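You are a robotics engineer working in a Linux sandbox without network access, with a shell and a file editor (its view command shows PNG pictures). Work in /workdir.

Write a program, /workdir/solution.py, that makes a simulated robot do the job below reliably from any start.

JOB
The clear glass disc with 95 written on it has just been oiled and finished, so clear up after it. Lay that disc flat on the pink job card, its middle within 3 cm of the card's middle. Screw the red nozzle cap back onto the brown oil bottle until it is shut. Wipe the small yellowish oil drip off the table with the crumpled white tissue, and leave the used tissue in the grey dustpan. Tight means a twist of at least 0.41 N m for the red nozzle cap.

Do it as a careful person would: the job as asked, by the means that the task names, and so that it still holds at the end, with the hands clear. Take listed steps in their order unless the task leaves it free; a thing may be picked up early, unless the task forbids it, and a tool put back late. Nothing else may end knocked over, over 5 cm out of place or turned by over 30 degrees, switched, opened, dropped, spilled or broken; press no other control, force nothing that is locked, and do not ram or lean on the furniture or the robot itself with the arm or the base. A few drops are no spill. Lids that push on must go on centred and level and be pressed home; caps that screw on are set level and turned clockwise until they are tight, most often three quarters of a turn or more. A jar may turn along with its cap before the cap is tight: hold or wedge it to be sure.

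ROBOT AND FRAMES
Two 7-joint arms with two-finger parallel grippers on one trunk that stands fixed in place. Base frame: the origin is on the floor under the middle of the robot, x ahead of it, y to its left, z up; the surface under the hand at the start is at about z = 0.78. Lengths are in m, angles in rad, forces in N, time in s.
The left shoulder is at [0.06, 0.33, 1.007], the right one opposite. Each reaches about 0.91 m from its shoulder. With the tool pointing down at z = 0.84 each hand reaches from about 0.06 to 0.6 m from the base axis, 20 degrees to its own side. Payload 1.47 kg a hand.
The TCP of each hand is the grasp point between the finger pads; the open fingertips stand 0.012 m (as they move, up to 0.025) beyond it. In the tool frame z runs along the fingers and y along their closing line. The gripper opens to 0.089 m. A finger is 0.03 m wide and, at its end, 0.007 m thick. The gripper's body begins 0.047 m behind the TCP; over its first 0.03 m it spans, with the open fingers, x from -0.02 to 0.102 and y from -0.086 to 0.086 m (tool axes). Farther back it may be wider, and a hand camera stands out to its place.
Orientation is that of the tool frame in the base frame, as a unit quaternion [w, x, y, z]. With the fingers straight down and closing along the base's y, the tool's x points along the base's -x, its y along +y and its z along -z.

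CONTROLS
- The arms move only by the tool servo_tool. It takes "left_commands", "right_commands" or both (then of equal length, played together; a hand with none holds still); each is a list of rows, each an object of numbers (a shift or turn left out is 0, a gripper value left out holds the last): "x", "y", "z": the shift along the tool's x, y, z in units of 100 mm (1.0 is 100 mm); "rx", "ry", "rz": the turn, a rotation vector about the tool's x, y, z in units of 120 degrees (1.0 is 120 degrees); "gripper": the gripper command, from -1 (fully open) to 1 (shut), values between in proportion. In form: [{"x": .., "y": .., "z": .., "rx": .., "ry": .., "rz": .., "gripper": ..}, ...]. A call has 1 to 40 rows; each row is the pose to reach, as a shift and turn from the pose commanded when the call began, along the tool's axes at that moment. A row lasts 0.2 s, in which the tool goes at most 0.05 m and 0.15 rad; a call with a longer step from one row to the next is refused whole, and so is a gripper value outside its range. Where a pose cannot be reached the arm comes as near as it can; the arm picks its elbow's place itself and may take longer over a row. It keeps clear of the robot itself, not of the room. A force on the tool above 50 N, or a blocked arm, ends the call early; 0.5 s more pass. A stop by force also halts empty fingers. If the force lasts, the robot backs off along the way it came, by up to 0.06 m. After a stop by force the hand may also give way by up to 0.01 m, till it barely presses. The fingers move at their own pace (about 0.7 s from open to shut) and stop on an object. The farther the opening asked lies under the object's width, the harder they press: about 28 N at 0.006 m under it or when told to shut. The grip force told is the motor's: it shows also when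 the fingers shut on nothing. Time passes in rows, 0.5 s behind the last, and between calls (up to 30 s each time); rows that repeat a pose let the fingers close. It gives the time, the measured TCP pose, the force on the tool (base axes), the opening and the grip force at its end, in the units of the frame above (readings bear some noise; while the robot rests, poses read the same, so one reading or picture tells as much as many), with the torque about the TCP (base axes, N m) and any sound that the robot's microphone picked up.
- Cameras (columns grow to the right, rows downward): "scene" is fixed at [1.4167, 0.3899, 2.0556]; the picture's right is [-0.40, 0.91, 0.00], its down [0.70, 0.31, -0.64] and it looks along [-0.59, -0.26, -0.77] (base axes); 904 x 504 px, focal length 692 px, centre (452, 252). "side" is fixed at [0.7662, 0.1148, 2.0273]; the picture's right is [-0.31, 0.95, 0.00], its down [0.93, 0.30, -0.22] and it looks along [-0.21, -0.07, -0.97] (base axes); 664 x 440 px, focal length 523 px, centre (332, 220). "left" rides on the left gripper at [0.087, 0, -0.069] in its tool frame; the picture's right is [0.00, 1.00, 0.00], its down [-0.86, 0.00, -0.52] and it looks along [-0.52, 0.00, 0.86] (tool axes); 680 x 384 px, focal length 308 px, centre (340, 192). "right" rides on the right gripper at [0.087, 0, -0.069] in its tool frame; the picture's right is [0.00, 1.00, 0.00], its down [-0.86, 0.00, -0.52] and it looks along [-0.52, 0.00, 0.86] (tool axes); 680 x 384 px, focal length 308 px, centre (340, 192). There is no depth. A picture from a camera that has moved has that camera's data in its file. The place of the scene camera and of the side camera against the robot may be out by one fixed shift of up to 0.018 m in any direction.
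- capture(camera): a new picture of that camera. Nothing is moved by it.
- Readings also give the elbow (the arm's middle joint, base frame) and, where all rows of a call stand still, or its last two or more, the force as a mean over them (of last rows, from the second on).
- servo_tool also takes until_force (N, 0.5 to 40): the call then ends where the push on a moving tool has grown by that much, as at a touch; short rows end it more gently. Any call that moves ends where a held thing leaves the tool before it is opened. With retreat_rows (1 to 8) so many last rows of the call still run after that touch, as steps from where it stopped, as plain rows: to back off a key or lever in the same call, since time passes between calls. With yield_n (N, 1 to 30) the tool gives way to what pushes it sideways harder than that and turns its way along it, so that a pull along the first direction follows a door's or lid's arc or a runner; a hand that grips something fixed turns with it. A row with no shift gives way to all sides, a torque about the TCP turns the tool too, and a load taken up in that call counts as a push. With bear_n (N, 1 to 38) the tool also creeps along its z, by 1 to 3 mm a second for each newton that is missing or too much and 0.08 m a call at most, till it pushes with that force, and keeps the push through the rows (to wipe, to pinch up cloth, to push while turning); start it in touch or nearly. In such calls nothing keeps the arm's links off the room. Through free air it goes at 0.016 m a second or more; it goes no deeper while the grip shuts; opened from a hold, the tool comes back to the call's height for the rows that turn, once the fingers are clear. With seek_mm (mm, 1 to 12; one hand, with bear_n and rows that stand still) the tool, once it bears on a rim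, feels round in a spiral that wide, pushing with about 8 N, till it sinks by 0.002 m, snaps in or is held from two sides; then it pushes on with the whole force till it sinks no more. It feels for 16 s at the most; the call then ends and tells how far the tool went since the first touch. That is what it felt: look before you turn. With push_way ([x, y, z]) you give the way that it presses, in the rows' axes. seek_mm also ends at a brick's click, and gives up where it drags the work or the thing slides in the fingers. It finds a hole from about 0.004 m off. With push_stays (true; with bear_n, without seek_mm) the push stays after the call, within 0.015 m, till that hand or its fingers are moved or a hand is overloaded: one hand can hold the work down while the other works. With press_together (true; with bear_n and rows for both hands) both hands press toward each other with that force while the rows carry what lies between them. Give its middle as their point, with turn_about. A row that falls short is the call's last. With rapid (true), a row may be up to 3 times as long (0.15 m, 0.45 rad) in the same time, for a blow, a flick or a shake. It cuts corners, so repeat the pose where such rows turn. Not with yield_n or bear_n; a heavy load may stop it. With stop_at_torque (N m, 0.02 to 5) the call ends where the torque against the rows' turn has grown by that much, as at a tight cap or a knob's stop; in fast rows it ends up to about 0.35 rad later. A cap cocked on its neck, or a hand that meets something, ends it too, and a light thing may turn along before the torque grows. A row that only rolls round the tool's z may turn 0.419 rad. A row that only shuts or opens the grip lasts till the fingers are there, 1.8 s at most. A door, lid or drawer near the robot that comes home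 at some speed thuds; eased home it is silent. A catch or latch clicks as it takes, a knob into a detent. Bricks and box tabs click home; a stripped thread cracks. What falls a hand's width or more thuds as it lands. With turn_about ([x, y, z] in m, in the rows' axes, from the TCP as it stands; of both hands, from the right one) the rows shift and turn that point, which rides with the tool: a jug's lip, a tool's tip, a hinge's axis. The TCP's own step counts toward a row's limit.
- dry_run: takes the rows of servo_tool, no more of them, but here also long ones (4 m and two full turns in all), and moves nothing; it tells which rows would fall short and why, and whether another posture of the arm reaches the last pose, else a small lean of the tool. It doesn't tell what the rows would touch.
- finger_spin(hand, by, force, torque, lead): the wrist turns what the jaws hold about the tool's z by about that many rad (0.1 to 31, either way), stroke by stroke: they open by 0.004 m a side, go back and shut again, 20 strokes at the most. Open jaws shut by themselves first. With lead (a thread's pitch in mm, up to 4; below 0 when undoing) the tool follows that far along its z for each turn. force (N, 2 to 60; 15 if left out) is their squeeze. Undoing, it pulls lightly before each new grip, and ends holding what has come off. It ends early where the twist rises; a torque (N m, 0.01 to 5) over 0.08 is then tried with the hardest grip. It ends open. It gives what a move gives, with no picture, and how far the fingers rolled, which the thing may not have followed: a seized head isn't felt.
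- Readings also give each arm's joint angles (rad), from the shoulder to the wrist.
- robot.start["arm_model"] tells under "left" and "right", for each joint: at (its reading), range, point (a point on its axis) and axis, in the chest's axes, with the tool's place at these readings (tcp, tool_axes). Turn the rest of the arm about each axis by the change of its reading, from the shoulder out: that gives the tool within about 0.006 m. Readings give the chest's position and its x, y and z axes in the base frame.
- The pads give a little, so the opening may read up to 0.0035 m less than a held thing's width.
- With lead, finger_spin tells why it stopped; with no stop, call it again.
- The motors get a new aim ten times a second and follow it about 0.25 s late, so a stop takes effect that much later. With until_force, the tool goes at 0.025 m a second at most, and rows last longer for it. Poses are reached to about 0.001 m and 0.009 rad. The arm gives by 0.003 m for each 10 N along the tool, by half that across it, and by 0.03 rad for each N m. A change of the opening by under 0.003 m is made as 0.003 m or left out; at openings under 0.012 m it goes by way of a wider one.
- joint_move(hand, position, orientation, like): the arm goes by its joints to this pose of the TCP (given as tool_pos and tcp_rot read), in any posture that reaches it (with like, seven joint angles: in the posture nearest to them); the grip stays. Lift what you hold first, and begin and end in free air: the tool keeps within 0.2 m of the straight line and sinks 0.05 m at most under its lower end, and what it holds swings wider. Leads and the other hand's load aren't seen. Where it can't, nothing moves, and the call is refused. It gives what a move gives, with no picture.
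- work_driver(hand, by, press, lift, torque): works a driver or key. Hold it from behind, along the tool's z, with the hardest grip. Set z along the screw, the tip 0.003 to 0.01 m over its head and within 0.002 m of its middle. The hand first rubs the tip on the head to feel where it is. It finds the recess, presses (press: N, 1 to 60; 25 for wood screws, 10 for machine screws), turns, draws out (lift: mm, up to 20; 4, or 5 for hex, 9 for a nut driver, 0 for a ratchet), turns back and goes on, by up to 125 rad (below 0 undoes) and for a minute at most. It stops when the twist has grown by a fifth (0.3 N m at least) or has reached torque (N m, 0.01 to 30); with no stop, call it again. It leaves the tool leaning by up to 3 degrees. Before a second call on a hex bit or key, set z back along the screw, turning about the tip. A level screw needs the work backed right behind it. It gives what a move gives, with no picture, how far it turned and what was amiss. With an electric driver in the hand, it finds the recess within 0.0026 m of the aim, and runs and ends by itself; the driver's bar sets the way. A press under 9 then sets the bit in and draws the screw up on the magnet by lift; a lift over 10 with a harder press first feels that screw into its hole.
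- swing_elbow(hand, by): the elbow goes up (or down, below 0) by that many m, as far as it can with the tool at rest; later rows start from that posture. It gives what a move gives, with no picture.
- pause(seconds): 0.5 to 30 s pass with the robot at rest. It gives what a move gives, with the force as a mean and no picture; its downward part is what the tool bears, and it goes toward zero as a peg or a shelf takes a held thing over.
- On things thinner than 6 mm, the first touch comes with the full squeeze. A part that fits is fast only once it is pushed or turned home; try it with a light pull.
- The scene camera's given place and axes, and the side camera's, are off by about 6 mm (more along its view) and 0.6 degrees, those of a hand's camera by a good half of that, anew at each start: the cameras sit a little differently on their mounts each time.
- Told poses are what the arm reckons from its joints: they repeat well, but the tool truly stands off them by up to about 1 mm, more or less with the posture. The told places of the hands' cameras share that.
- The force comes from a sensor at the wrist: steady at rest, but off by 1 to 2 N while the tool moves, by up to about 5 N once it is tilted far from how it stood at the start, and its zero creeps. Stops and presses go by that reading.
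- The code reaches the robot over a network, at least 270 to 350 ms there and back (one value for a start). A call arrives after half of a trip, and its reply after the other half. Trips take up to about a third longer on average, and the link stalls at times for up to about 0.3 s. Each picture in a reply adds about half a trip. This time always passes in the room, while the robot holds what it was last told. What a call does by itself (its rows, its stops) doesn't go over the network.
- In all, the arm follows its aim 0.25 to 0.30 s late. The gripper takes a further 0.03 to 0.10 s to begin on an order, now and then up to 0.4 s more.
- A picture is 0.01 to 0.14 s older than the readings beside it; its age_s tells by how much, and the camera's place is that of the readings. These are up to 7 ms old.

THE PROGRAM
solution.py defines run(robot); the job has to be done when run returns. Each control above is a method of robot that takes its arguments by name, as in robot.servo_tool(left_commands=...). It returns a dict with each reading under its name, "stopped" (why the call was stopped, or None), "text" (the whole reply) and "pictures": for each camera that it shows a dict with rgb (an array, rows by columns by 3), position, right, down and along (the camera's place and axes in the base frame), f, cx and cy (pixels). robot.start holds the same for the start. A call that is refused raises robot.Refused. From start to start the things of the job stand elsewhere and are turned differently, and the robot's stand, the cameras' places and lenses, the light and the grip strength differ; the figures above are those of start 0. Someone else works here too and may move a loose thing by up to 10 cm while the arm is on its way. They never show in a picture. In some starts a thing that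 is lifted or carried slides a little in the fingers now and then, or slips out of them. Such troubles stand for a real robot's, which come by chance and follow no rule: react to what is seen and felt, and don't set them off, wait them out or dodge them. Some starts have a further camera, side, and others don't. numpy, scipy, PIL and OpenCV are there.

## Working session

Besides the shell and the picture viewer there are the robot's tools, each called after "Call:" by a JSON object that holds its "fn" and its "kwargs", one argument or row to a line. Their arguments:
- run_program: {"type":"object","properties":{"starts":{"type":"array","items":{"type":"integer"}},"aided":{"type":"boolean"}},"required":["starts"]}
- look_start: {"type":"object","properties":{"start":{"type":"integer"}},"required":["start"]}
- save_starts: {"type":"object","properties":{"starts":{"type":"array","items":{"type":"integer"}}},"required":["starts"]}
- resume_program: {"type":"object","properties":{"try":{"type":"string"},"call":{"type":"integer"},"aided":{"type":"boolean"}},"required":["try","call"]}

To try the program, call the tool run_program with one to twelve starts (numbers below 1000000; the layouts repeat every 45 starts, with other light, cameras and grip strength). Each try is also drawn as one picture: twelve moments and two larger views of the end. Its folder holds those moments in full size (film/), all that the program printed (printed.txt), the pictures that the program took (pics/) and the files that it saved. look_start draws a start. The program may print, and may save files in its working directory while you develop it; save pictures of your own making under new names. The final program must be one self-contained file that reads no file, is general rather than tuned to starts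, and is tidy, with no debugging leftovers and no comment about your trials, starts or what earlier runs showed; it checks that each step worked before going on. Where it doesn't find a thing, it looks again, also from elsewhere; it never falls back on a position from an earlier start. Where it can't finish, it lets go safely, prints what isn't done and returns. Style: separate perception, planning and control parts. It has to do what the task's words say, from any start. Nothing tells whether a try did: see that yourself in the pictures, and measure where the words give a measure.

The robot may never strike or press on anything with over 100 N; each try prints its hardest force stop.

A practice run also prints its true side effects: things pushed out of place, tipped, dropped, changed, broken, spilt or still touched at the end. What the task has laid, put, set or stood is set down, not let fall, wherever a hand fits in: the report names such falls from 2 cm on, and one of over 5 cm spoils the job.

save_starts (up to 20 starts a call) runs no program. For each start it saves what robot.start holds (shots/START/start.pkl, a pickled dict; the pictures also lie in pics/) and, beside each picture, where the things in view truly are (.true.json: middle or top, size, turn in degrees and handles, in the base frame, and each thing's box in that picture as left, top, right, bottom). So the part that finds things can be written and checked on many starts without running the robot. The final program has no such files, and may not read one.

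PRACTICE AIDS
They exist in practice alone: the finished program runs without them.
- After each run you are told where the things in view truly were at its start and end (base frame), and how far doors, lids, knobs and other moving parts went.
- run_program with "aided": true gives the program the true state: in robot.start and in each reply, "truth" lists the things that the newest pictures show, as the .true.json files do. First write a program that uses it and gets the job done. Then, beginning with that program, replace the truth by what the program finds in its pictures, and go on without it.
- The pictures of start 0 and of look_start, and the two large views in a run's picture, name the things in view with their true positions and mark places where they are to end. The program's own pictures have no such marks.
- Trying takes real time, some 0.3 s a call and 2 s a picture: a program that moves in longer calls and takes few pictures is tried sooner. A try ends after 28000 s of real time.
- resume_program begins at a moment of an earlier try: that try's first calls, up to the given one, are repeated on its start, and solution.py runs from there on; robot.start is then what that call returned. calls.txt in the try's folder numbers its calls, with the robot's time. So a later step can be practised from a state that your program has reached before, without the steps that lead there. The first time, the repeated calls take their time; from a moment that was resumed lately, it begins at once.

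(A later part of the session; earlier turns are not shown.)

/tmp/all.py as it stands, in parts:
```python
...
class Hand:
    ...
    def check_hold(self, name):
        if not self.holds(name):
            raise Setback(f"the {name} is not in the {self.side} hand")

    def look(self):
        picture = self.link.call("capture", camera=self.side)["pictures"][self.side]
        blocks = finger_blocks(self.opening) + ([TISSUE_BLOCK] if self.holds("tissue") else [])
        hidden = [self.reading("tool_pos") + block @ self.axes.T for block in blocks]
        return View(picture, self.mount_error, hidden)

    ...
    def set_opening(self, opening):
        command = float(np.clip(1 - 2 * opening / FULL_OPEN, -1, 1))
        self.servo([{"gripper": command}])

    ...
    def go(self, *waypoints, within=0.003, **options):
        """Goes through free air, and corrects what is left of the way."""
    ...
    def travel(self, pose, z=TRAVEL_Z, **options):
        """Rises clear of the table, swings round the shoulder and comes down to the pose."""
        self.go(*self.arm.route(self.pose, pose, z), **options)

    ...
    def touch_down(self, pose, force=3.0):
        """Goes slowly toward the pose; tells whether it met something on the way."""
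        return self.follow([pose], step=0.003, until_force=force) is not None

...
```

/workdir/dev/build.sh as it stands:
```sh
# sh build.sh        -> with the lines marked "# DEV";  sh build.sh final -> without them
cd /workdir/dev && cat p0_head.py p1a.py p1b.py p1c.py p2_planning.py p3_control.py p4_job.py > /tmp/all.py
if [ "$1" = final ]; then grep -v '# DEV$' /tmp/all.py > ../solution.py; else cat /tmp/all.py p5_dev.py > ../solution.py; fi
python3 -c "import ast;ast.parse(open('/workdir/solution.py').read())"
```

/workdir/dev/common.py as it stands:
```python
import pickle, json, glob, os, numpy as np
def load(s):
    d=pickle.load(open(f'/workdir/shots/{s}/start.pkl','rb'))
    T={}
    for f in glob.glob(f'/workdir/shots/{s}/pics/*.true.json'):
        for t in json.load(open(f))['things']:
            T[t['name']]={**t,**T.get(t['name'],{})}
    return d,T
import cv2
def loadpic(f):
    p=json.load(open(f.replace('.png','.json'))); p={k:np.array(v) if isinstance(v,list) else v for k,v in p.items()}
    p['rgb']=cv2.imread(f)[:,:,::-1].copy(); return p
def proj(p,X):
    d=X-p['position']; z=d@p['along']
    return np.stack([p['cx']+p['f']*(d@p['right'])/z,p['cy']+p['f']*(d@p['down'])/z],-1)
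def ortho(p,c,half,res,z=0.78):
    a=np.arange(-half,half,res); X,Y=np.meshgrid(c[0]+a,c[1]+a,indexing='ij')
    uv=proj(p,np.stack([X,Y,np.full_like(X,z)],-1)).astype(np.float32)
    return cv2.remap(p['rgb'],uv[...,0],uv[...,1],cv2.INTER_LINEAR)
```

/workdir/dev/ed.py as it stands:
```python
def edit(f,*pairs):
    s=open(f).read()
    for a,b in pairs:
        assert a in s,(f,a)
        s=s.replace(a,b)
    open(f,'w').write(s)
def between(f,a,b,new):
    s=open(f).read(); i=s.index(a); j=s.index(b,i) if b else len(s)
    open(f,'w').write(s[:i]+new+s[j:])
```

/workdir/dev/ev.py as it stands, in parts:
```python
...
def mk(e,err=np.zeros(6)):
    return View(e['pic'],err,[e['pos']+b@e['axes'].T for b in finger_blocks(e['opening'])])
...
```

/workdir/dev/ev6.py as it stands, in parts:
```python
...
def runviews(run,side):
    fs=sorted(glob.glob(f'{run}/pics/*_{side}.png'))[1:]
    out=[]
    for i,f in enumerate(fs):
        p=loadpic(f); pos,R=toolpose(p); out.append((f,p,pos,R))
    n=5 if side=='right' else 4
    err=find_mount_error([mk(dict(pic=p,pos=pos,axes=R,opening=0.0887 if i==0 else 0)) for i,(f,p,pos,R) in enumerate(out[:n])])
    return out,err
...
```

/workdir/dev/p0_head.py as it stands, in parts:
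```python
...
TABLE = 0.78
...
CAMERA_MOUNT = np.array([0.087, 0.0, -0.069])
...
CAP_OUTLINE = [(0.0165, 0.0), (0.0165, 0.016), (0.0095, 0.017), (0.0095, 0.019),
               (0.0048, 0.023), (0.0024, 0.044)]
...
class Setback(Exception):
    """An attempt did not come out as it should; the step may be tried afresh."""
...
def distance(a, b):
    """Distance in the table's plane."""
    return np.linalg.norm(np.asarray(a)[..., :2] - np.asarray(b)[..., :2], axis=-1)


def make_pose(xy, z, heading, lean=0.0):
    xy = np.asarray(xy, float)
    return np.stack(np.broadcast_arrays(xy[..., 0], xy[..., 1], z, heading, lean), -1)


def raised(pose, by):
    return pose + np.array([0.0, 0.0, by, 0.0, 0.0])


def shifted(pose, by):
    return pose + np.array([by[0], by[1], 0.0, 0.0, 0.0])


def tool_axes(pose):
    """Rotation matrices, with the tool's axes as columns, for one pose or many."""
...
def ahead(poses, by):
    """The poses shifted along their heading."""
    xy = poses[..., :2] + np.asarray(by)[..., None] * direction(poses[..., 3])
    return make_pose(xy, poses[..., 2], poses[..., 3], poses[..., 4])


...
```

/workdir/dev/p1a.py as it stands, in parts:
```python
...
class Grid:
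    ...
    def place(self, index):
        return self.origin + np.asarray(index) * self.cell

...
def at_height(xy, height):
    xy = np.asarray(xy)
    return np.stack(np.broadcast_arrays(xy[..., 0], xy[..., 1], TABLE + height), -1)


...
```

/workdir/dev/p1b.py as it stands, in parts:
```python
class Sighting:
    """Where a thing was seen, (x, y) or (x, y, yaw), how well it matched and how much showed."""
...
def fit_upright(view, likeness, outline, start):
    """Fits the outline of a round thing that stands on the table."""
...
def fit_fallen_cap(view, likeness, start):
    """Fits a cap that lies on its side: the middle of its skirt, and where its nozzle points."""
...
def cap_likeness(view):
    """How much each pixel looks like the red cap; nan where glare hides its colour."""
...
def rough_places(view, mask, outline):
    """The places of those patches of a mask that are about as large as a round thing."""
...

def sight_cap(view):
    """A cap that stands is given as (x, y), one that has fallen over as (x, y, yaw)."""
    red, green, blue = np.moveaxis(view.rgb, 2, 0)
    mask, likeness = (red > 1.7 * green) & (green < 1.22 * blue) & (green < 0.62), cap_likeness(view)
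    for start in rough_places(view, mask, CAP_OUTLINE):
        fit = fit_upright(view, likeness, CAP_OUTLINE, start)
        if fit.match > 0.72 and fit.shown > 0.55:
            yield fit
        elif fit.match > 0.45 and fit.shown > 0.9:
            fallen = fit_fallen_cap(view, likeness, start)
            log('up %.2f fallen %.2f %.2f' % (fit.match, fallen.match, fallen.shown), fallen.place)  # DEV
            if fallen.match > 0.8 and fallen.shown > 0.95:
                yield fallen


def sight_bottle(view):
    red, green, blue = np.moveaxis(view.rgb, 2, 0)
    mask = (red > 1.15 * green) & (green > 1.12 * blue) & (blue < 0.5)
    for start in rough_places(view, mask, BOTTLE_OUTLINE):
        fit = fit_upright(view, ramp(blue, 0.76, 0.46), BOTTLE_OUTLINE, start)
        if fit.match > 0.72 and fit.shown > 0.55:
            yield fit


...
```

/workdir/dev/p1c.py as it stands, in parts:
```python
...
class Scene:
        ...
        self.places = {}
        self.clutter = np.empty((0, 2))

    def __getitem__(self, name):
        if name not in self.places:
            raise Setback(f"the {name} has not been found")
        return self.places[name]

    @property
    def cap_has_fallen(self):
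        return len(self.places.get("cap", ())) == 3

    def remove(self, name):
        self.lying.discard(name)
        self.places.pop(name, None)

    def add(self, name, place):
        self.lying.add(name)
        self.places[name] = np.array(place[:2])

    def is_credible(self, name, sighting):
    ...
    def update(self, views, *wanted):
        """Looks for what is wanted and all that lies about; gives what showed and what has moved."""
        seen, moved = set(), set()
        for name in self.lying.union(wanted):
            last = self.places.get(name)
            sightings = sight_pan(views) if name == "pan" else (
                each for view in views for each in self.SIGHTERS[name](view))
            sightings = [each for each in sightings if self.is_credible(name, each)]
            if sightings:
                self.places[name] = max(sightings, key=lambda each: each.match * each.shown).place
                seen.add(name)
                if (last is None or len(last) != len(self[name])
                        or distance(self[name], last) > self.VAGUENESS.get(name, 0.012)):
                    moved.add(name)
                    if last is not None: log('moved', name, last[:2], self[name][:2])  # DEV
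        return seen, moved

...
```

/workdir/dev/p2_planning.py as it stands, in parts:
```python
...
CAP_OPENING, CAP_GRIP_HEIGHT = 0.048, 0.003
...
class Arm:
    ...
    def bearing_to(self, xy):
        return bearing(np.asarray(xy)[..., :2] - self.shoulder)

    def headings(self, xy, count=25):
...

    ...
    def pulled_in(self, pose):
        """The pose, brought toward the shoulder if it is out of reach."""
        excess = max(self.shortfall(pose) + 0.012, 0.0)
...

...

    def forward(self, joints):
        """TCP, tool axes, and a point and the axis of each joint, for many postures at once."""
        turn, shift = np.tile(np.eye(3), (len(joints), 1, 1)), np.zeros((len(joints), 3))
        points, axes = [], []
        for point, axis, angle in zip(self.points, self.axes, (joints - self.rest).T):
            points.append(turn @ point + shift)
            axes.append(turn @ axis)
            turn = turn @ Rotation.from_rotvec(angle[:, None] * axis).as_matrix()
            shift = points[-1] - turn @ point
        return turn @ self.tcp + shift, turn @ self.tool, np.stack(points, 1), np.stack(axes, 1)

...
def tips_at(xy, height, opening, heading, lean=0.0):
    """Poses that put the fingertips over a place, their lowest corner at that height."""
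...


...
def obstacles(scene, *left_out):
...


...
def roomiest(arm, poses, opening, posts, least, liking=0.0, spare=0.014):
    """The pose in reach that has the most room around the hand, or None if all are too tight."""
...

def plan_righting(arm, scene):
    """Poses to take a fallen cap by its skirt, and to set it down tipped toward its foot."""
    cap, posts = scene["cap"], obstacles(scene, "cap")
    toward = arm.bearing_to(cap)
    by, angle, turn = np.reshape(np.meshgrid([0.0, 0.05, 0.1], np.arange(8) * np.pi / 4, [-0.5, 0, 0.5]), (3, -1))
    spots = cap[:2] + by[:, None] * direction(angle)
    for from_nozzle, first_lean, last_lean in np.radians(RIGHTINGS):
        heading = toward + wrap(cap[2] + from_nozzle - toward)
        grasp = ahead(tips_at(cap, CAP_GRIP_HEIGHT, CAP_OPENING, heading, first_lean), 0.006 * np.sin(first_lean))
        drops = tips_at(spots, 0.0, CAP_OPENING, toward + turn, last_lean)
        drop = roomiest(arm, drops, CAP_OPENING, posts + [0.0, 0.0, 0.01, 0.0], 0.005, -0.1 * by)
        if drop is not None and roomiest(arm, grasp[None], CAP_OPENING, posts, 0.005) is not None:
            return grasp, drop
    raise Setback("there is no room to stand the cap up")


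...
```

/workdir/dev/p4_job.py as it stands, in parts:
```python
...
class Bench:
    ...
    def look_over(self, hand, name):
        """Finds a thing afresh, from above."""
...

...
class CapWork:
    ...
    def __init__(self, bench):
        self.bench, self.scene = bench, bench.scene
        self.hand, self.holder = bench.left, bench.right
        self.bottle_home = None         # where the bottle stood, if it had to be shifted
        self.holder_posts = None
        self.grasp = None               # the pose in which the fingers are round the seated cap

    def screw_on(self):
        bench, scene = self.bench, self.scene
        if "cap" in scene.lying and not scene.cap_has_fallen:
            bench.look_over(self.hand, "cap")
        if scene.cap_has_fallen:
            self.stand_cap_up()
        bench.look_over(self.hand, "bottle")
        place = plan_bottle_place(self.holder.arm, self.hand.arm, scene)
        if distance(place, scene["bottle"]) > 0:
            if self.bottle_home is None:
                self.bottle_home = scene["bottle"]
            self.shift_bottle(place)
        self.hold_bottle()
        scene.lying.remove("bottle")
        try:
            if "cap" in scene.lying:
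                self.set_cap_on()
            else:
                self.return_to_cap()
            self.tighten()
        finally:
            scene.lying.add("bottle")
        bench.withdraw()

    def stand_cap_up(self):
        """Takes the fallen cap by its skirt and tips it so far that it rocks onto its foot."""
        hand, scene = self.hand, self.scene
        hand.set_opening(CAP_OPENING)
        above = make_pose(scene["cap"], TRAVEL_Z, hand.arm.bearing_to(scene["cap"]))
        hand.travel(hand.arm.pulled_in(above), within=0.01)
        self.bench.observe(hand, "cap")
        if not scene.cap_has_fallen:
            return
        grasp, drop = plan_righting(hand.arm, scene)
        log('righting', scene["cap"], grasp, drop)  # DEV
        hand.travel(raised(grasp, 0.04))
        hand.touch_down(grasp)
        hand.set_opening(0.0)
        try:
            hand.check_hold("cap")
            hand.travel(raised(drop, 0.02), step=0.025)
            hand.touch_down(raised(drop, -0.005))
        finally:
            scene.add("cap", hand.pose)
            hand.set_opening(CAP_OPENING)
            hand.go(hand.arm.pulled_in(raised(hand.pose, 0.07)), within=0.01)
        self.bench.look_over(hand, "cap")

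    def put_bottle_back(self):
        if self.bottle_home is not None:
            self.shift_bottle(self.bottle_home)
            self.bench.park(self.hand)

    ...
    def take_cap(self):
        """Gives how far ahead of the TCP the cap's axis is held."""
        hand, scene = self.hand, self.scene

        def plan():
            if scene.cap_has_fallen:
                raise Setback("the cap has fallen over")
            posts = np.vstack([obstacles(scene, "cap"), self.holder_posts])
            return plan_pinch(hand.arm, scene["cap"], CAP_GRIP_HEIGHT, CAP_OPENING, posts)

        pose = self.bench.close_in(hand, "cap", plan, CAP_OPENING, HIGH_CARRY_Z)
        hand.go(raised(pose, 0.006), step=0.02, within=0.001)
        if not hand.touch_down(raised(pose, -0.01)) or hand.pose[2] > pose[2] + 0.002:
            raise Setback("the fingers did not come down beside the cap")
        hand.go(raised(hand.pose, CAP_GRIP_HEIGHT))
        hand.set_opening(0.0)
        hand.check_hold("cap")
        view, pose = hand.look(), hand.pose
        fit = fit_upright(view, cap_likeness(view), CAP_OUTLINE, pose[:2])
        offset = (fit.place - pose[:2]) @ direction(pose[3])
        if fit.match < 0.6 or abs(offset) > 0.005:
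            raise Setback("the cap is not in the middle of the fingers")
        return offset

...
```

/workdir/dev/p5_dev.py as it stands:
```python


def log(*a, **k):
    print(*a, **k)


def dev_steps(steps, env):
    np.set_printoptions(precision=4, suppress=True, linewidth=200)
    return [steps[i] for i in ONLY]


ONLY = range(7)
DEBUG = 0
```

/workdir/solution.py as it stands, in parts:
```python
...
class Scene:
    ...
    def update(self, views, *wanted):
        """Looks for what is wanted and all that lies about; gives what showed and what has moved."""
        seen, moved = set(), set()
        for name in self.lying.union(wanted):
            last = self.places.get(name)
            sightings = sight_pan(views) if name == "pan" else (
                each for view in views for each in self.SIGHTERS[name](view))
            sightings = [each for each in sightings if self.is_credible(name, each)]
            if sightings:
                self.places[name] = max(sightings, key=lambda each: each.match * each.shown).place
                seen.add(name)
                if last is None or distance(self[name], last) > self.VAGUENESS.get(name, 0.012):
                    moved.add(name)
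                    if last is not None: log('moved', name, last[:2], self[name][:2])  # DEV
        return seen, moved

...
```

```bash
cd /workdir/dev; sed -i 's/^ONLY = .*/ONLY = [0, 2, 3]/' p5_dev.py; sh build.sh; cat ../runs/023_start3/printed.txt | head
```

```text
{'name': 'red nozzle cap', 'centre': [0.49, 0.29, 0.802], 'size': [0.033, 0.033, 0.044], 'yaw': -90.0, 'tilt': 0, 'foot_top_z': [0.78, 0.824]}
0 [0.49 0.29] {'centre': [0.473, 0.284, 0.802], 'tilt': 0, 'yaw': -94.0}
1 [0.473 0.284] {'centre': [0.463, 0.273, 0.802], 'tilt': 0, 'yaw': -100.0}
2 [0.463 0.273] {'centre': [0.457, 0.258, 0.802], 'tilt': 0, 'yaw': -106.0}
3 [0.457 0.258] {'centre': [0.503, 0.272, 0.792], 'tilt': 117, 'yaw': -82.0}
{'name': 'red nozzle cap', 'centre': [0.503, 0.272, 0.792], 'size': [0.033, 0.033, 0.044], 'yaw': -82.0, 'tilt': 117, 'foot_top_z': [0.763, 0.821]}
```

Call:
{"fn": "resume_program", "kwargs": {
  "try": "023_start3",
  "call": 34
}}

```text
start 3: the program ran to its end; ended at 282 s after 85 calls; force stops 0; side effects: oil bottle/cap was dropped, not set down; picture: runs/024_start3/film.png
truly, at the start (base frame, m): seamed glass disc middle [0.385, 0.275, 0.782], turned -21.0 degrees; job card middle [0.409, 0.462, 0.781], turned -54.0 degrees; oil bottle middle [0.464, 0.119, 0.834], turned 72.0 degrees; crumpled tissue middle [0.484, -0.3, 0.796], its own corners [[0.455, -0.275, 0.78], [0.461, -0.329, 0.792], [0.506, -0.32, 0.78], [0.51, -0.29, 0.79]], 26% lying open; dustpan top [0.864, -0.098, 0.786], turned 15.0 degrees; red nozzle cap middle [0.49, 0.29, 0.802], turned -90.0 degrees; curled sandpaper middle [0.571, -0.132, 0.801], its own corners [[0.608, -0.157, 0.83], [0.533, -0.11, 0.83], [0.542, -0.094, 0.81], [0.618, -0.14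, 0.809]], 36% lying open; paint marker middle [0.71, 0.61, 0.789], turned -15.0 degrees
truly, at the end (base frame, m): seamed glass disc middle [0.385, 0.275, 0.782], turned -21.0 degrees; job card middle [0.409, 0.462, 0.781], turned -54.0 degrees; oil bottle middle [0.462, 0.118, 0.834], turned 77.0 degrees; crumpled tissue middle [0.484, -0.3, 0.796], its own corners [[0.455, -0.275, 0.78], [0.461, -0.329, 0.792], [0.506, -0.32, 0.78], [0.51, -0.29, 0.79]], 26% lying open; dustpan top [0.864, -0.098, 0.786], turned 15.0 degrees; half grindstone middle [0.601, -0.585, 0.796], turned -90.0 degrees; blue bottle cap middle [0.438, -0.91, 0.953], turned -70.0 degrees
up 0.61 fallen 0.86 1.00 [ 0.4903  0.271  -0.0521]
up 0.62 fallen 0.88 1.00 [ 0.4915  0.2704 -0.0276]
moved cap [0.4939 0.2749] [0.4915 0.2704]
Setback: things have been moved.
up 0.63 fallen 0.88 1.00 [0.4915 0.2714 6.2308]
righting [0.4915 0.2714 6.2308] [ 0.5016  0.2709  0.8109 -0.0524 -0.6109] [ 0.5459  0.3542  0.8047 -0.6349  1.0472]
cap height 0.0989; seated off [0.1694 0.6209]
spin the twist at the wrist rose to 4.503; tight True 27.8
cap height 0.0956; All done.
```

```bash
cd /workdir/dev; cp p5_dev.py p5_plain.py; cat > p5_dev.py <<'E'


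def log(*a, **k):
    print(*a, **k)


def dev_steps(steps, env):
    np.set_printoptions(precision=4, suppress=True, linewidth=200)
    bench = env['bench']

    def topple():
        hand, scene = bench.left, bench.scene
        bench.look_over(hand, "cap")
        cap = scene["cap"]; b = hand.arm.bearing_to(cap); posts = obstacles(scene, "cap")
        k = int(abs(env['robot'].start['left_tool_pos'][0]) * 1e4) % 5
        turn, l0, l1 = [(0, -35, 60), (1.5, 55, -35), (-1.5, 55, -35), (2.3, 55, -35), (0.5, -35, 60)][k]
        l0, l1 = np.radians([l0, l1])
        hs = hand.arm.headings(cap) if l0 < 0 else b + np.linspace(-.8, .8, 9)
        g = roomiest(hand.arm, ahead(tips_at(cap, .002, CAP_OPENING, hs, l0), .012 * np.sin(l0)), CAP_OPENING, posts, .005)
        d = roomiest(hand.arm, tips_at(cap, .003, CAP_OPENING, b + turn + np.linspace(-.4, .4, 9), l1), CAP_OPENING, posts, .005)
        print('topple', k, g, d)
        if g is None or d is None:
            return
        hand.set_opening(CAP_OPENING)
        hand.travel(raised(g, .06)); hand.touch_down(g); hand.set_opening(0.0)
        hand.travel(raised(d, .035)); hand.touch_down(raised(d, -.005)); hand.set_opening(CAP_OPENING)
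        hand.go(raised(hand.pose, .06))
    return [steps[0], ('topple', topple), steps[2], steps[3]]


DEBUG = 0
E
sh build.sh
```

```text
(no output)
```

Call:
{"fn": "run_program", "kwargs": {
  "starts": [3,5,6,9,13]
}}

```text
start 3: the program ran to its end; ended at 909 s after 295 calls; force stops 0; side effects: none; picture: runs/025_start3/film.png
truly, at the start (base frame, m): seamed glass disc middle [0.385, 0.275, 0.782], turned -21.0 degrees; job card middle [0.409, 0.462, 0.781], turned -54.0 degrees; oil bottle middle [0.464, 0.119, 0.834], turned 72.0 degrees; crumpled tissue middle [0.484, -0.3, 0.796], its own corners [[0.455, -0.275, 0.78], [0.461, -0.329, 0.792], [0.506, -0.32, 0.78], [0.51, -0.29, 0.79]], 26% lying open; dustpan top [0.864, -0.098, 0.786], turned 15.0 degrees; red nozzle cap middle [0.49, 0.29, 0.802], turned -90.0 degrees; curled sandpaper middle [0.571, -0.132, 0.801], its own corners [[0.608, -0.157, 0.83], [0.533, -0.11, 0.83], [0.542, -0.094, 0.81], [0.618, -0.14, 0.809]], 36% lying open; paint marker middle [0.71, 0.61, 0.789], turned -15.0 degrees
truly, at the end (base frame, m): seamed glass disc middle [0.385, 0.275, 0.782], turned -21.0 degrees; job card middle [0.409, 0.462, 0.781], turned -54.0 degrees; oil bottle middle [0.459, 0.114, 0.834], turned 77.0 degrees; crumpled tissue middle [0.484, -0.3, 0.796], its own corners [[0.455, -0.275, 0.78], [0.461, -0.329, 0.792], [0.506, -0.32, 0.78], [0.51, -0.29, 0.79]], 26% lying open; dustpan top [0.864, -0.098, 0.786], turned 15.0 degrees; half grindstone middle [0.601, -0.585, 0.796], turned -90.0 degrees; red nozzle cap middle [0.469, 0.275, 0.792], turned -89.0 degrees; blue bottle cap middle [0.438, -0.91, 0.953], turned -70.0 degrees
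topple 4 [ 0.4961  0.2884  0.8099 -0.0951 -0.6109] [0.4696 0.2849 0.8077 0.2049 1.0472]
cap height 0.1117; cap height 0.1136; cap height 0.1126; cap height 0.1140; Setback: the cap did not drop onto the neck.
cap height 0.1118; cap height 0.1138; cap height 0.1132; cap height 0.1131; Setback: the cap did not drop onto the neck.
cap height 0.1089; cap height 0.1130; cap height 0.1138; cap height 0.1142; Setback: the cap did not drop onto the neck.
cap height 0.1094; cap height 0.1133; cap height 0.1123; cap height 0.1139; Setback: the cap did not drop onto the neck.
cap height 0.1094; cap height 0.1123; cap height 0.1106; cap height 0.1133; Setback: the cap did not drop onto the neck.
cap height 0.1090; cap height 0.1104; cap height 0.1134; cap height 0.1110; Setback: the cap did not drop onto the neck.
Not done: screw the cap onto the bottle; put the bottle back in its place.

start 5: the program ran to its end; ended at 473 s after 205 calls; force stops 0; side effects: none; picture: runs/025_start5/film.png
truly, at the start (base frame, m): seamed glass disc middle [0.328, 0.063, 0.782], turned 159.0 degrees; job card middle [0.356, 0.454, 0.781], turned -15.0 degrees; oil bottle middle [0.593, 0.063, 0.834], turned -82.0 degrees; crumpled tissue middle [0.484, -0.35, 0.796], its own corners [[0.455, -0.325, 0.78], [0.461, -0.379, 0.792], [0.506, -0.37, 0.78], [0.51, -0.34, 0.79]], 26% lying open; dustpan top [0.885, -0.205, 0.785], turned -57.0 degrees; red nozzle cap middle [0.49, 0.24, 0.802], turned -90.0 degrees; curled sandpaper middle [0.571, -0.182, 0.801], its own corners [[0.608, -0.207, 0.83], [0.533, -0.16, 0.83], [0.542, -0.144, 0.81], [0.617, -0.19, 0.809]], 36% lying open
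truly, at the end (base frame, m): seamed glass disc middle [0.328, 0.063, 0.782], turned 159.0 degrees; job card middle [0.356, 0.454, 0.781], turned -15.0 degrees; oil bottle middle [0.595, 0.057, 0.834], turned -85.0 degrees; crumpled tissue middle [0.484, -0.35, 0.796], its own corners [[0.455, -0.325, 0.78], [0.461, -0.379, 0.792], [0.506, -0.37, 0.78], [0.51, -0.34, 0.79]], 26% lying open; dustpan top [0.885, -0.205, 0.785], turned -57.0 degrees; half grindstone middle [0.601, -0.635, 0.796], turned -90.0 degrees; red nozzle cap middle [0.486, 0.247, 0.792], turned 6.0 degrees
topple 3 [ 0.48    0.2418  0.8078 -0.207   0.9599] [ 0.4875  0.2532  0.8109  1.693  -0.6109]
up 0.71 fallen 0.84 1.00 [0.4869 0.2377 1.6747]
moved cap [0.4892 0.2399] [0.4869 0.2377]
moved cap [0.4869 0.2377] [0.484  0.2399]
Setback: the fingers did not come down beside the cap.
Setback: the fingers did not come down beside the cap.
Setback: the fingers did not come down beside the cap.
Setback: the fingers did not come down beside the cap.
Setback: the fingers did not come down beside the cap.
Setback: the fingers did not come down beside the cap.
Not done: screw the cap onto the bottle; put the bottle back in its place.

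start 6: the program ran to its end; ended at 276 s after 111 calls; force stops 0; side effects: none; picture: runs/025_start6/film.png
truly, at the start (base frame, m): seamed glass disc middle [0.356, -0.048, 0.782], turned 1.0 degrees; job card middle [0.242, 0.228, 0.781], turned -31.0 degrees; oil bottle middle [0.487, 0.062, 0.834], turned -121.0 degrees; crumpled tissue middle [0.484, -0.35, 0.796], its own corners [[0.455, -0.325, 0.78], [0.461, -0.379, 0.792], [0.506, -0.37, 0.78], [0.51, -0.34, 0.79]], 26% lying open; dustpan top [0.885, -0.152, 0.786], turned 162.0 degrees; red nozzle cap middle [0.49, 0.24, 0.802], turned -90.0 degrees; curled sandpaper middle [0.571, -0.182, 0.801], its own corners [[0.608, -0.207, 0.83], [0.533, -0.16, 0.83], [0.542, -0.144, 0.81], [0.617, -0.19, 0.809]], 36% lying open
truly, at the end (base frame, m): seamed glass disc middle [0.356, -0.048, 0.782], turned 1.0 degrees; job card middle [0.242, 0.228, 0.781], turned -31.0 degrees; oil bottle middle [0.484, 0.061, 0.834], turned -115.0 degrees; crumpled tissue middle [0.484, -0.35, 0.796], its own corners [[0.455, -0.325, 0.78], [0.461, -0.379, 0.792], [0.506, -0.37, 0.78], [0.51, -0.34, 0.79]], 26% lying open; dustpan top [0.885, -0.152, 0.786], turned 162.0 degrees; half grindstone middle [0.601, -0.635, 0.796], turned -90.0 degrees
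topple 1 [ 0.4821  0.2434  0.8078 -0.2024  0.9599] [ 0.4997  0.252   0.8109  0.8976 -0.6109]
up 0.71 fallen 0.87 1.00 [0.4899 0.2422 0.9788]
moved cap [0.488  0.2496] [0.4899 0.2422]
Setback: the cap has fallen over.
up 0.71 fallen 0.86 1.00 [0.4902 0.2419 1.    ]
righting [0.4902 0.2419 1.    ] [ 0.4956  0.2504  0.8109  1.     -0.6109] [ 0.4747  0.255   0.8047 -0.702   1.0472]
moved cap [0.4748 0.2547] [0.4866 0.2461]
cap height 0.1072; cap height 0.0970; seated off [-1.4241 -1.5147]
spin the twist at the wrist rose to 4.468; tight True 28.0
cap height 0.0937; All done.

start 9: the program ran to its end; ended at 758 s after 277 calls; force stops 0; side effects: none; picture: runs/025_start9/film.png
truly, at the start (base frame, m): seamed glass disc middle [0.251, 0.098, 0.782], turned 83.0 degrees; job card middle [0.345, 0.287, 0.781], turned -55.0 degrees; oil bottle middle [0.492, 0.18, 0.834], turned 90.0 degrees; crumpled tissue middle [0.484, -0.3, 0.796], its own corners [[0.455, -0.275, 0.78], [0.461, -0.329, 0.792], [0.506, -0.32, 0.78], [0.51, -0.29, 0.79]], 26% lying open; dustpan top [0.909, -0.117, 0.785], turned 118.0 degrees; red nozzle cap middle [0.49, 0.29, 0.802], turned -90.0 degrees; curled sandpaper middle [0.571, -0.132, 0.801], its own corners [[0.608, -0.157, 0.83], [0.533, -0.11, 0.83], [0.542, -0.094, 0.81], [0.618, -0.14, 0.809]], 36% lying open
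truly, at the end (base frame, m): seamed glass disc middle [0.251, 0.098, 0.782], turned 83.0 degrees; job card middle [0.345, 0.287, 0.781], turned -55.0 degrees; oil bottle middle [0.49, 0.168, 0.834], turned 90.0 degrees; crumpled tissue middle [0.484, -0.3, 0.796], its own corners [[0.455, -0.275, 0.78], [0.461, -0.329, 0.792], [0.506, -0.32, 0.78], [0.51, -0.29, 0.79]], 26% lying open; dustpan top [0.909, -0.117, 0.785], turned 118.0 degrees; red nozzle cap middle [0.47, 0.291, 0.792], turned 16.0 degrees; half grindstone middle [0.601, -0.585, 0.796], turned -90.0 degrees; blue bottle cap middle [0.438, -0.91, 0.953], turned -70.0 degrees
survey misses {'card'}
topple 3 [ 0.4801  0.2897  0.8078 -0.0957  0.9599] [ 0.4864  0.3019  0.8109  1.8043 -0.6109]
up 0.70 fallen 0.83 1.00 [0.49   0.2857 1.7779]
moved cap [0.4895 0.2888] [0.49   0.2857]
moved cap [0.49   0.2857] [0.4867 0.2876]
cap height 0.1145; cap height 0.1150; cap height 0.1126; cap height 0.1086; Setback: the cap did not drop onto the neck.
up 0.70 fallen 0.83 1.00 [0.4899 0.2861 1.7769]
moved cap [0.4867 0.2882] [0.4899 0.2861]
moved cap [0.4899 0.2861] [0.4868 0.2884]
Setback: the cap is not in the middle of the fingers.
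cap height 0.1150; cap height 0.1141; cap height 0.1138; cap height 0.1140; Setback: the cap did not drop onto the neck.
Setback: the cap is not in the middle of the fingers.
cap height 0.1143; cap height 0.1132; cap height 0.1102; cap height 0.1059; Setback: the cap did not drop onto the neck.
cap height 0.1142; cap height 0.1135; cap height 0.1145; cap height 0.1149; Setback: the cap did not drop onto the neck.
Not done: screw the cap onto the bottle; put the bottle back in its place.

start 13: the program ran to its end; ended at 223 s after 84 calls; force stops 0; side effects: none; picture: runs/025_start13/film.png
truly, at the start (base frame, m): seamed glass disc middle [0.423, -0.099, 0.782], turned 175.0 degrees; job card middle [0.381, 0.305, 0.781], turned -61.0 degrees; oil bottle middle [0.63, 0.182, 0.834], turned -117.0 degrees; crumpled tissue middle [0.484, -0.35, 0.796], its own corners [[0.455, -0.325, 0.78], [0.461, -0.379, 0.792], [0.506, -0.37, 0.78], [0.51, -0.34, 0.79]], 26% lying open; dustpan top [0.774, -0.137, 0.786], turned 87.0 degrees; red nozzle cap middle [0.49, 0.24, 0.802], turned -90.0 degrees; curled sandpaper middle [0.571, -0.182, 0.801], its own corners [[0.608, -0.207, 0.83], [0.533, -0.16, 0.83], [0.542, -0.144, 0.81], [0.617, -0.19, 0.809]], 36% lying open
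truly, at the end (base frame, m): seamed glass disc middle [0.423, -0.099, 0.782], turned 175.0 degrees; job card middle [0.381, 0.305, 0.781], turned -61.0 degrees; oil bottle middle [0.629, 0.18, 0.834], turned -119.0 degrees; crumpled tissue middle [0.484, -0.35, 0.796], its own corners [[0.455, -0.325, 0.78], [0.461, -0.379, 0.792], [0.506, -0.37, 0.78], [0.51, -0.34, 0.79]], 26% lying open; dustpan top [0.774, -0.137, 0.786], turned 87.0 degrees; half grindstone middle [0.601, -0.635, 0.796], turned -90.0 degrees
topple 0 [ 0.4948  0.2423  0.8099  0.2433 -0.6109] [ 0.4697  0.2487  0.8077 -0.4053  1.0472]
up 0.62 fallen 0.84 1.00 [0.4862 0.2397 2.7417]
moved cap [0.4884 0.2407] [0.4862 0.2397]
up 0.69 fallen 0.84 1.00 [0.4875 0.2393 2.7315]
righting [0.4875 0.2393 2.7315] [ 0.4744  0.245   0.8088 -0.4101  0.9599] [ 0.5004  0.2931  0.8079  0.2911 -0.6109]
moved cap [0.5009 0.293 ] [0.4885 0.2904]
cap height 0.1092; cap height 0.1000; seated off [-1.2311 -2.4627]
spin the twist at the wrist rose to 4.328; tight True 28.3
cap height 0.0967; All done.
```

```bash
cd /workdir/dev; cat > ev14.py <<'E'
from ev6 import *
import sys
def rows(run,lo,hi):
    V,err=runviews(run,'left'); print(run)
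    for f,p,pos,R in V[lo:hi]:
        view=mk(dict(pic=p,pos=pos,axes=R,opening=.048),err)
        red, green, blue = np.moveaxis(view.rgb, 2, 0)
        mask=(red > 1.7 * green) & (green < 1.22 * blue) & (green < 0.62); L=cap_likeness(view)
        for start in rough_places(view,mask,CAP_OUTLINE):
            u=fit_upright(view,L,CAP_OUTLINE,start)
            if u.match>.4:
                fa=fit_fallen_cap(view,L,start); d=view.camera.position-at_height(start,.015)
                print('  ',os.path.basename(f)[:3],'dist %.2f elev %2.0f up %.2f/%.2f fallen %.2f/%.2f diff %+.2f'%(np.linalg.norm(d),np.degrees(np.arcsin(d[2]/np.linalg.norm(d))),u.match,u.shown,fa.match,fa.shown,fa.match-u.match),fa.place)
for a in sys.argv[1:]:
    r,lo,hi=a.split(':'); rows('../runs/'+r,int(lo),int(hi))
E
python3 ev14.py 025_start3:0:13 025_start5:0:13 025_start9:0:13 > /tmp/a.txt & python3 ev14.py 020_start114:0:16 020_start101:0:16 022_start120:0:16 022_start121:0:18 020_start104:0:16 > /tmp/b.txt; wait; cat /tmp/a.txt /tmp/b.txt
```

```text
../runs/025_start3
   015 dist 0.34 elev 68 up 0.93/1.00 fallen 0.89/1.00 diff -0.04 [0.4869 0.2924 5.6217]
   025 dist 0.39 elev 78 up 0.88/1.00 fallen 0.85/1.00 diff -0.02 [0.4885 0.2871 0.6252]
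   030 dist 0.35 elev 86 up 0.94/1.00 fallen 0.81/1.00 diff -0.13 [0.4882 0.2882 0.6289]
   044 dist 0.35 elev 87 up 0.81/1.00 fallen 0.88/1.00 diff +0.07 [0.4837 0.2872 3.3544]
   047 dist 0.38 elev 66 up 0.73/1.00 fallen 0.90/1.00 diff +0.17 [0.4834 0.2866 3.3454]
   051 dist 0.31 elev 56 up 0.80/1.00 fallen 0.89/1.00 diff +0.09 [0.4837 0.2873 3.3312]
   067 dist 0.31 elev 75 up 0.86/1.00 fallen 0.88/1.00 diff +0.02 [0.4841 0.2876 3.3443]
   069 dist 0.16 elev 60 up 0.85/1.00 fallen 0.90/1.00 diff +0.05 [0.4846 0.2875 3.3766]
   075 dist 0.11 elev 47 up 0.73/1.00 fallen 0.89/1.00 diff +0.17 [0.4844 0.2866 3.2603]
   100 dist 0.35 elev 86 up 0.81/1.00 fallen 0.88/1.00 diff +0.07 [0.483  0.2855 3.3289]
   102 dist 0.38 elev 66 up 0.73/1.00 fallen 0.90/1.00 diff +0.17 [0.483  0.285  3.3203]
../runs/025_start5
   015 dist 0.37 elev 63 up 0.87/1.00 fallen 0.92/1.00 diff +0.05 [0.4839 0.2397 0.0606]
   021 dist 0.38 elev 81 up 0.91/1.00 fallen 0.84/1.00 diff -0.07 [0.4874 0.2396 0.0011]
   026 dist 0.35 elev 86 up 0.95/1.00 fallen 0.80/1.00 diff -0.14 [0.4882 0.2392 0.6437]
   043 dist 0.35 elev 87 up 0.71/1.00 fallen 0.84/1.00 diff +0.13 [0.4869 0.2377 1.6748]
   047 dist 0.26 elev 72 up 0.74/1.00 fallen 0.84/1.00 diff +0.10 [0.4873 0.2373 1.8034]
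   054 dist 0.35 elev 46 up 0.82/1.00 fallen 0.88/1.00 diff +0.07 [0.4874 0.2354 1.8909]
   070 dist 0.30 elev 76 up 0.74/1.00 fallen 0.84/1.00 diff +0.10 [0.4871 0.2374 1.7845]
   073 dist 0.15 elev 58 up 0.75/1.00 fallen 0.82/1.00 diff +0.07 [0.4868 0.2369 1.8753]
   084 dist 0.35 elev 85 up 0.81/1.00 fallen 0.89/1.00 diff +0.07 [0.4871 0.237  1.7511]
../runs/025_start9
   015 dist 0.40 elev 64 up 0.87/1.00 fallen 0.92/1.00 diff +0.05 [0.4853 0.2855 0.5453]
   021 dist 0.39 elev 77 up 0.89/1.00 fallen 0.86/1.00 diff -0.03 [0.4881 0.2867 0.6219]
   026 dist 0.35 elev 86 up 0.92/1.00 fallen 0.80/1.00 diff -0.12 [0.4883 0.2881 0.6207]
   043 dist 0.35 elev 87 up 0.70/1.00 fallen 0.83/1.00 diff +0.13 [0.49   0.2857 1.7778]
   047 dist 0.27 elev 71 up 0.73/1.00 fallen 0.82/1.00 diff +0.09 [0.4902 0.2855 1.9223]
   049 dist 0.36 elev 73 up 0.76/1.00 fallen 0.85/1.00 diff +0.09 [0.49   0.2846 1.7651]
   069 dist 0.31 elev 74 up 0.76/1.00 fallen 0.84/1.00 diff +0.09 [0.4904 0.2851 1.8708]
   071 dist 0.16 elev 58 up 0.76/1.00 fallen 0.86/1.00 diff +0.10 [0.491  0.2832 1.8434]
   077 dist 0.11 elev 45 up 0.74/1.00 fallen 0.91/1.00 diff +0.17 [0.4927 0.2835 2.7911]
   102 dist 0.35 elev 86 up 0.70/1.00 fallen 0.83/1.00 diff +0.13 [0.4899 0.2861 1.7769]
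../runs/020_start114
   015 dist 0.46 elev 57 up 0.85/1.00 fallen 0.92/1.00 diff +0.08 [0.4825 0.2868 0.4667]
   021 dist 0.39 elev 77 up 0.88/1.00 fallen 0.86/1.00 diff -0.02 [0.4864 0.2881 0.6021]
   023 dist 0.41 elev 73 up 0.93/0.14 fallen 0.91/0.26 diff -0.02 [0.491  0.2888 2.9385]
   046 dist 0.40 elev 59 up 0.94/1.00 fallen 0.90/1.00 diff -0.04 [0.4846 0.2957 5.0151]
   049 dist 0.35 elev 86 up 0.93/1.00 fallen 0.81/1.00 diff -0.12 [ 0.4867  0.2899 -0.0069]
   051 dist 0.37 elev 76 up 0.95/0.36 fallen 0.92/0.54 diff -0.03 [0.4882 0.2871 1.0352]
   055 dist 0.33 elev 49 up 0.91/1.00 fallen 0.88/1.00 diff -0.03 [0.4964 0.2874 3.2163]
   071 dist 0.31 elev 74 up 0.95/1.00 fallen 0.87/1.00 diff -0.08 [0.4875 0.2937 5.0069]
   073 dist 0.30 elev 74 up 0.95/1.00 fallen 0.86/1.00 diff -0.09 [0.4874 0.2934 5.0895]
   075 dist 0.16 elev 59 up 0.95/1.00 fallen 0.89/1.00 diff -0.07 [0.4878 0.2964 4.9848]
   081 dist 0.11 elev 44 up 0.87/1.00 fallen 0.82/1.00 diff -0.05 [0.4874 0.299  4.7932]
../runs/020_start101
   015 dist 0.45 elev 60 up 0.88/1.00 fallen 0.93/1.00 diff +0.05 [0.4826 0.2391 0.3017]
   021 dist 0.38 elev 82 up 0.92/1.00 fallen 0.83/1.00 diff -0.09 [0.4868 0.2399 0.5993]
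   027 dist 0.37 elev 43 up 0.92/0.37 fallen 0.94/0.66 diff +0.02 [0.4811 0.2333 0.0295]
   044 dist 0.38 elev 66 up 0.94/1.00 fallen 0.89/1.00 diff -0.05 [0.4854 0.2465 5.1148]
   047 dist 0.35 elev 86 up 0.93/1.00 fallen 0.80/1.00 diff -0.12 [0.487  0.2422 5.6464]
   049 dist 0.38 elev 69 up 0.87/0.13 fallen 0.90/0.20 diff +0.03 [0.4877 0.2379 1.664 ]
   053 dist 0.34 elev 48 up 0.92/1.00 fallen 0.88/1.00 diff -0.04 [0.4943 0.2337 2.4513]
   069 dist 0.30 elev 75 up 0.92/1.00 fallen 0.87/1.00 diff -0.04 [0.4911 0.2401 2.5024]
   071 dist 0.16 elev 61 up 0.91/1.00 fallen 0.88/1.00 diff -0.04 [0.4942 0.2397 3.0014]
   077 dist 0.11 elev 47 up 0.88/1.00 fallen 0.81/1.00 diff -0.07 [0.4963 0.2409 2.9816]
../runs/022_start120
   015 dist 0.38 elev 62 up 0.85/1.00 fallen 0.90/1.00 diff +0.05 [0.4862 0.2874 0.6214]
   021 dist 0.39 elev 78 up 0.88/1.00 fallen 0.85/1.00 diff -0.03 [0.4894 0.2877 0.6101]
   044 dist 0.39 elev 65 up 0.93/1.00 fallen 0.90/1.00 diff -0.03 [0.487  0.2929 5.4988]
   046 dist 0.35 elev 87 up 0.93/1.00 fallen 0.80/1.00 diff -0.13 [0.4892 0.29   5.6637]
   053 dist 0.40 elev 40 up 0.85/1.00 fallen 0.82/1.00 diff -0.03 [0.4981 0.2809 2.3129]
   069 dist 0.31 elev 74 up 0.91/1.00 fallen 0.88/1.00 diff -0.03 [0.4937 0.2893 3.1465]
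   071 dist 0.16 elev 60 up 0.92/1.00 fallen 0.87/1.00 diff -0.05 [0.4969 0.2891 3.1491]
   077 dist 0.12 elev 46 up 0.88/1.00 fallen 0.80/1.00 diff -0.07 [0.5    0.2875 3.1183]
   087 dist 0.35 elev 89 up 0.94/1.00 fallen 0.79/1.00 diff -0.15 [0.4892 0.2799 0.6111]
   093 dist 0.39 elev 41 up 0.88/1.00 fallen 0.82/1.00 diff -0.05 [0.4982 0.2727 2.3184]
../runs/022_start121
   015 dist 0.45 elev 62 up 0.85/1.00 fallen 0.91/1.00 diff +0.06 [0.4852 0.1859 0.1261]
   021 dist 0.39 elev 81 up 0.92/1.00 fallen 0.84/1.00 diff -0.09 [ 0.4884  0.188  -0.0453]
   045 dist 0.42 elev 57 up 0.95/1.00 fallen 0.91/1.00 diff -0.04 [0.487  0.1919 5.1148]
   047 dist 0.35 elev 87 up 0.94/1.00 fallen 0.81/1.00 diff -0.14 [ 0.4884  0.1867 -0.0302]
   054 dist 0.38 elev 42 up 0.89/1.00 fallen 0.86/1.00 diff -0.03 [0.501  0.1816 2.6048]
   070 dist 0.31 elev 74 up 0.92/1.00 fallen 0.87/1.00 diff -0.04 [0.4932 0.1865 3.1147]
   073 dist 0.16 elev 60 up 0.92/1.00 fallen 0.85/1.00 diff -0.07 [0.4965 0.1863 3.1262]
   079 dist 0.12 elev 46 up 0.88/1.00 fallen 0.81/1.00 diff -0.06 [0.499  0.1839 2.8322]
../runs/020_start104
   015 dist 0.49 elev 55 up 0.83/1.00 fallen 0.90/1.00 diff +0.06 [ 0.535   0.2405 -0.0282]
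   021 dist 0.40 elev 75 up 0.89/1.00 fallen 0.87/1.00 diff -0.02 [ 0.5391  0.2417 -0.0245]
   045 dist 0.40 elev 64 up 0.97/0.24 fallen 0.95/0.49 diff -0.01 [0.5362 0.2453 0.2156]
   047 dist 0.36 elev 86 up 0.95/1.00 fallen 0.81/1.00 diff -0.14 [0.5399 0.2426 5.6619]
   050 dist 0.36 elev 79 up 0.89/1.00 fallen 0.85/1.00 diff -0.04 [0.5397 0.2403 0.6246]
   054 dist 0.26 elev 83 up 0.95/1.00 fallen 0.80/1.00 diff -0.15 [0.5394 0.2422 5.658 ]
   071 dist 0.31 elev 74 up 0.89/1.00 fallen 0.88/1.00 diff -0.01 [0.5393 0.2397 0.6737]
   073 dist 0.16 elev 60 up 0.88/1.00 fallen 0.85/1.00 diff -0.03 [0.5367 0.2379 0.5924]
   079 dist 0.12 elev 48 up 0.87/1.00 fallen 0.83/1.00 diff -0.04 [0.534  0.2372 0.5004]
```

```bash
cd /workdir/dev; cat > /tmp/e.py <<'E'
from ed import *
between('p1b.py','def sight_cap(view):','def sight_bottle','''def sight_cap(view):
    red, green, blue = np.moveaxis(view.rgb, 2, 0)
    mask, likeness = (red > 1.7 * green) & (green < 1.22 * blue) & (green < 0.62), cap_likeness(view)
    for start in rough_places(view, mask, CAP_OUTLINE):
        fit = fit_upright(view, likeness, CAP_OUTLINE, start)
        if fit.match > 0.72 and fit.shown > 0.55:
            yield fit
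        elif fit.match > 0.45 and fit.shown > 0.9:
            fallen = fit_fallen_cap(view, likeness, start)
            if fallen.match > 0.8 and fallen.shown > 0.95:
                yield Sighting(fallen.place[:2], fit.match)


def fallen_cap_place(view, near):
    """Seen from straight above: (x, y, yaw) of a cap that lies on its side; None if it stands."""
    likeness = cap_likeness(view)
    upright, fallen = fit_upright(view, likeness, CAP_OUTLINE, near), fit_fallen_cap(view, likeness, near)
    log('up %.2f fallen %.2f' % (upright.match, fallen.match), fallen.place)  # DEV
    return fallen.place if fallen.match > max(upright.match + 0.02, 0.75) else None


''')
edit('p1c.py',('''                if (last is None or len(last) != len(self[name])
                        or distance(self[name], last) > self.VAGUENESS.get(name, 0.012)):
''','''                if last is None or distance(self[name], last) > self.VAGUENESS.get(name, 0.012):
'''),
('''    @property
    def cap_has_fallen(self):
        return len(self.places.get("cap", ())) == 3

''',''))
edit('p2_planning.py',('def plan_righting(arm, scene):','def plan_righting(arm, scene, cap):'),
('''    cap, posts = scene["cap"], obstacles(scene, "cap")
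    toward = arm.bearing_to(cap)
''','''    posts, toward = obstacles(scene, "cap"), arm.bearing_to(cap)
'''),
('''    def forward(self, joints):''','''    def top_view(self, xy):
        """A pose that has the camera straight above a place."""
        pose = make_pose(xy, TABLE + 0.22, self.bearing_to(xy), 0.35)
        return self.pulled_in(shifted(pose, -tool_axes(pose) @ CAMERA_MOUNT))

    def forward(self, joints):'''))
edit('p4_job.py',('''        if "cap" in scene.lying and not scene.cap_has_fallen:
            bench.look_over(self.hand, "cap")
        if scene.cap_has_fallen:
            self.stand_cap_up()
''','''        if "cap" in scene.lying:
            self.find_cap()
'''),
('''            if scene.cap_has_fallen:
                raise Setback("the cap has fallen over")
''',''),
('''        self.holder_posts = None
''','''        self.holder_posts = None
        self.cap_handled = False
'''),
('''        hand.go(raised(pose, 0.006), step=0.02, within=0.001)
''','''        self.cap_handled = True
        hand.go(raised(pose, 0.006), step=0.02, within=0.001)
'''))
between('p4_job.py','    def stand_cap_up','    def put_bottle_back','''    def find_cap(self):
        """Finds the cap afresh; after a slip it may have to be stood up."""
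        hand, scene = self.hand, self.scene
        for _ in range(3):
            self.bench.look_over(hand, "cap")
            if not self.cap_handled:
                return
            hand.travel(hand.arm.top_view(scene["cap"]), within=0.01)
            fallen = fallen_cap_place(hand.look(), scene["cap"])
            if fallen is None:
                return
            self.stand_cap_up(*plan_righting(hand.arm, scene, fallen))
        raise Setback("the cap does not stay upright")

    def stand_cap_up(self, grasp, drop):
        """Takes the fallen cap by its skirt and tips it so far that it rocks onto its foot."""
        hand = self.hand
        log('righting', grasp, drop)  # DEV
        hand.set_opening(CAP_OPENING)
        hand.travel(raised(grasp, 0.04))
        hand.touch_down(grasp)
        hand.set_opening(0.0)
        try:
            hand.check_hold("cap")
            hand.travel(raised(drop, 0.02), step=0.025)
            hand.touch_down(raised(drop, -0.005))
        finally:
            self.scene.add("cap", hand.pose)
            hand.set_opening(CAP_OPENING)
            hand.go(hand.arm.pulled_in(raised(hand.pose, 0.07)), within=0.01)

''')
edit('p5_dev.py',("        hand.go(raised(hand.pose, .06))\n","        hand.go(raised(hand.pose, .06)); env['cap'].cap_handled = True\n"))
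E
PYTHONPATH=. python3 /tmp/e.py; sh build.sh
```

```text
(no output)
```

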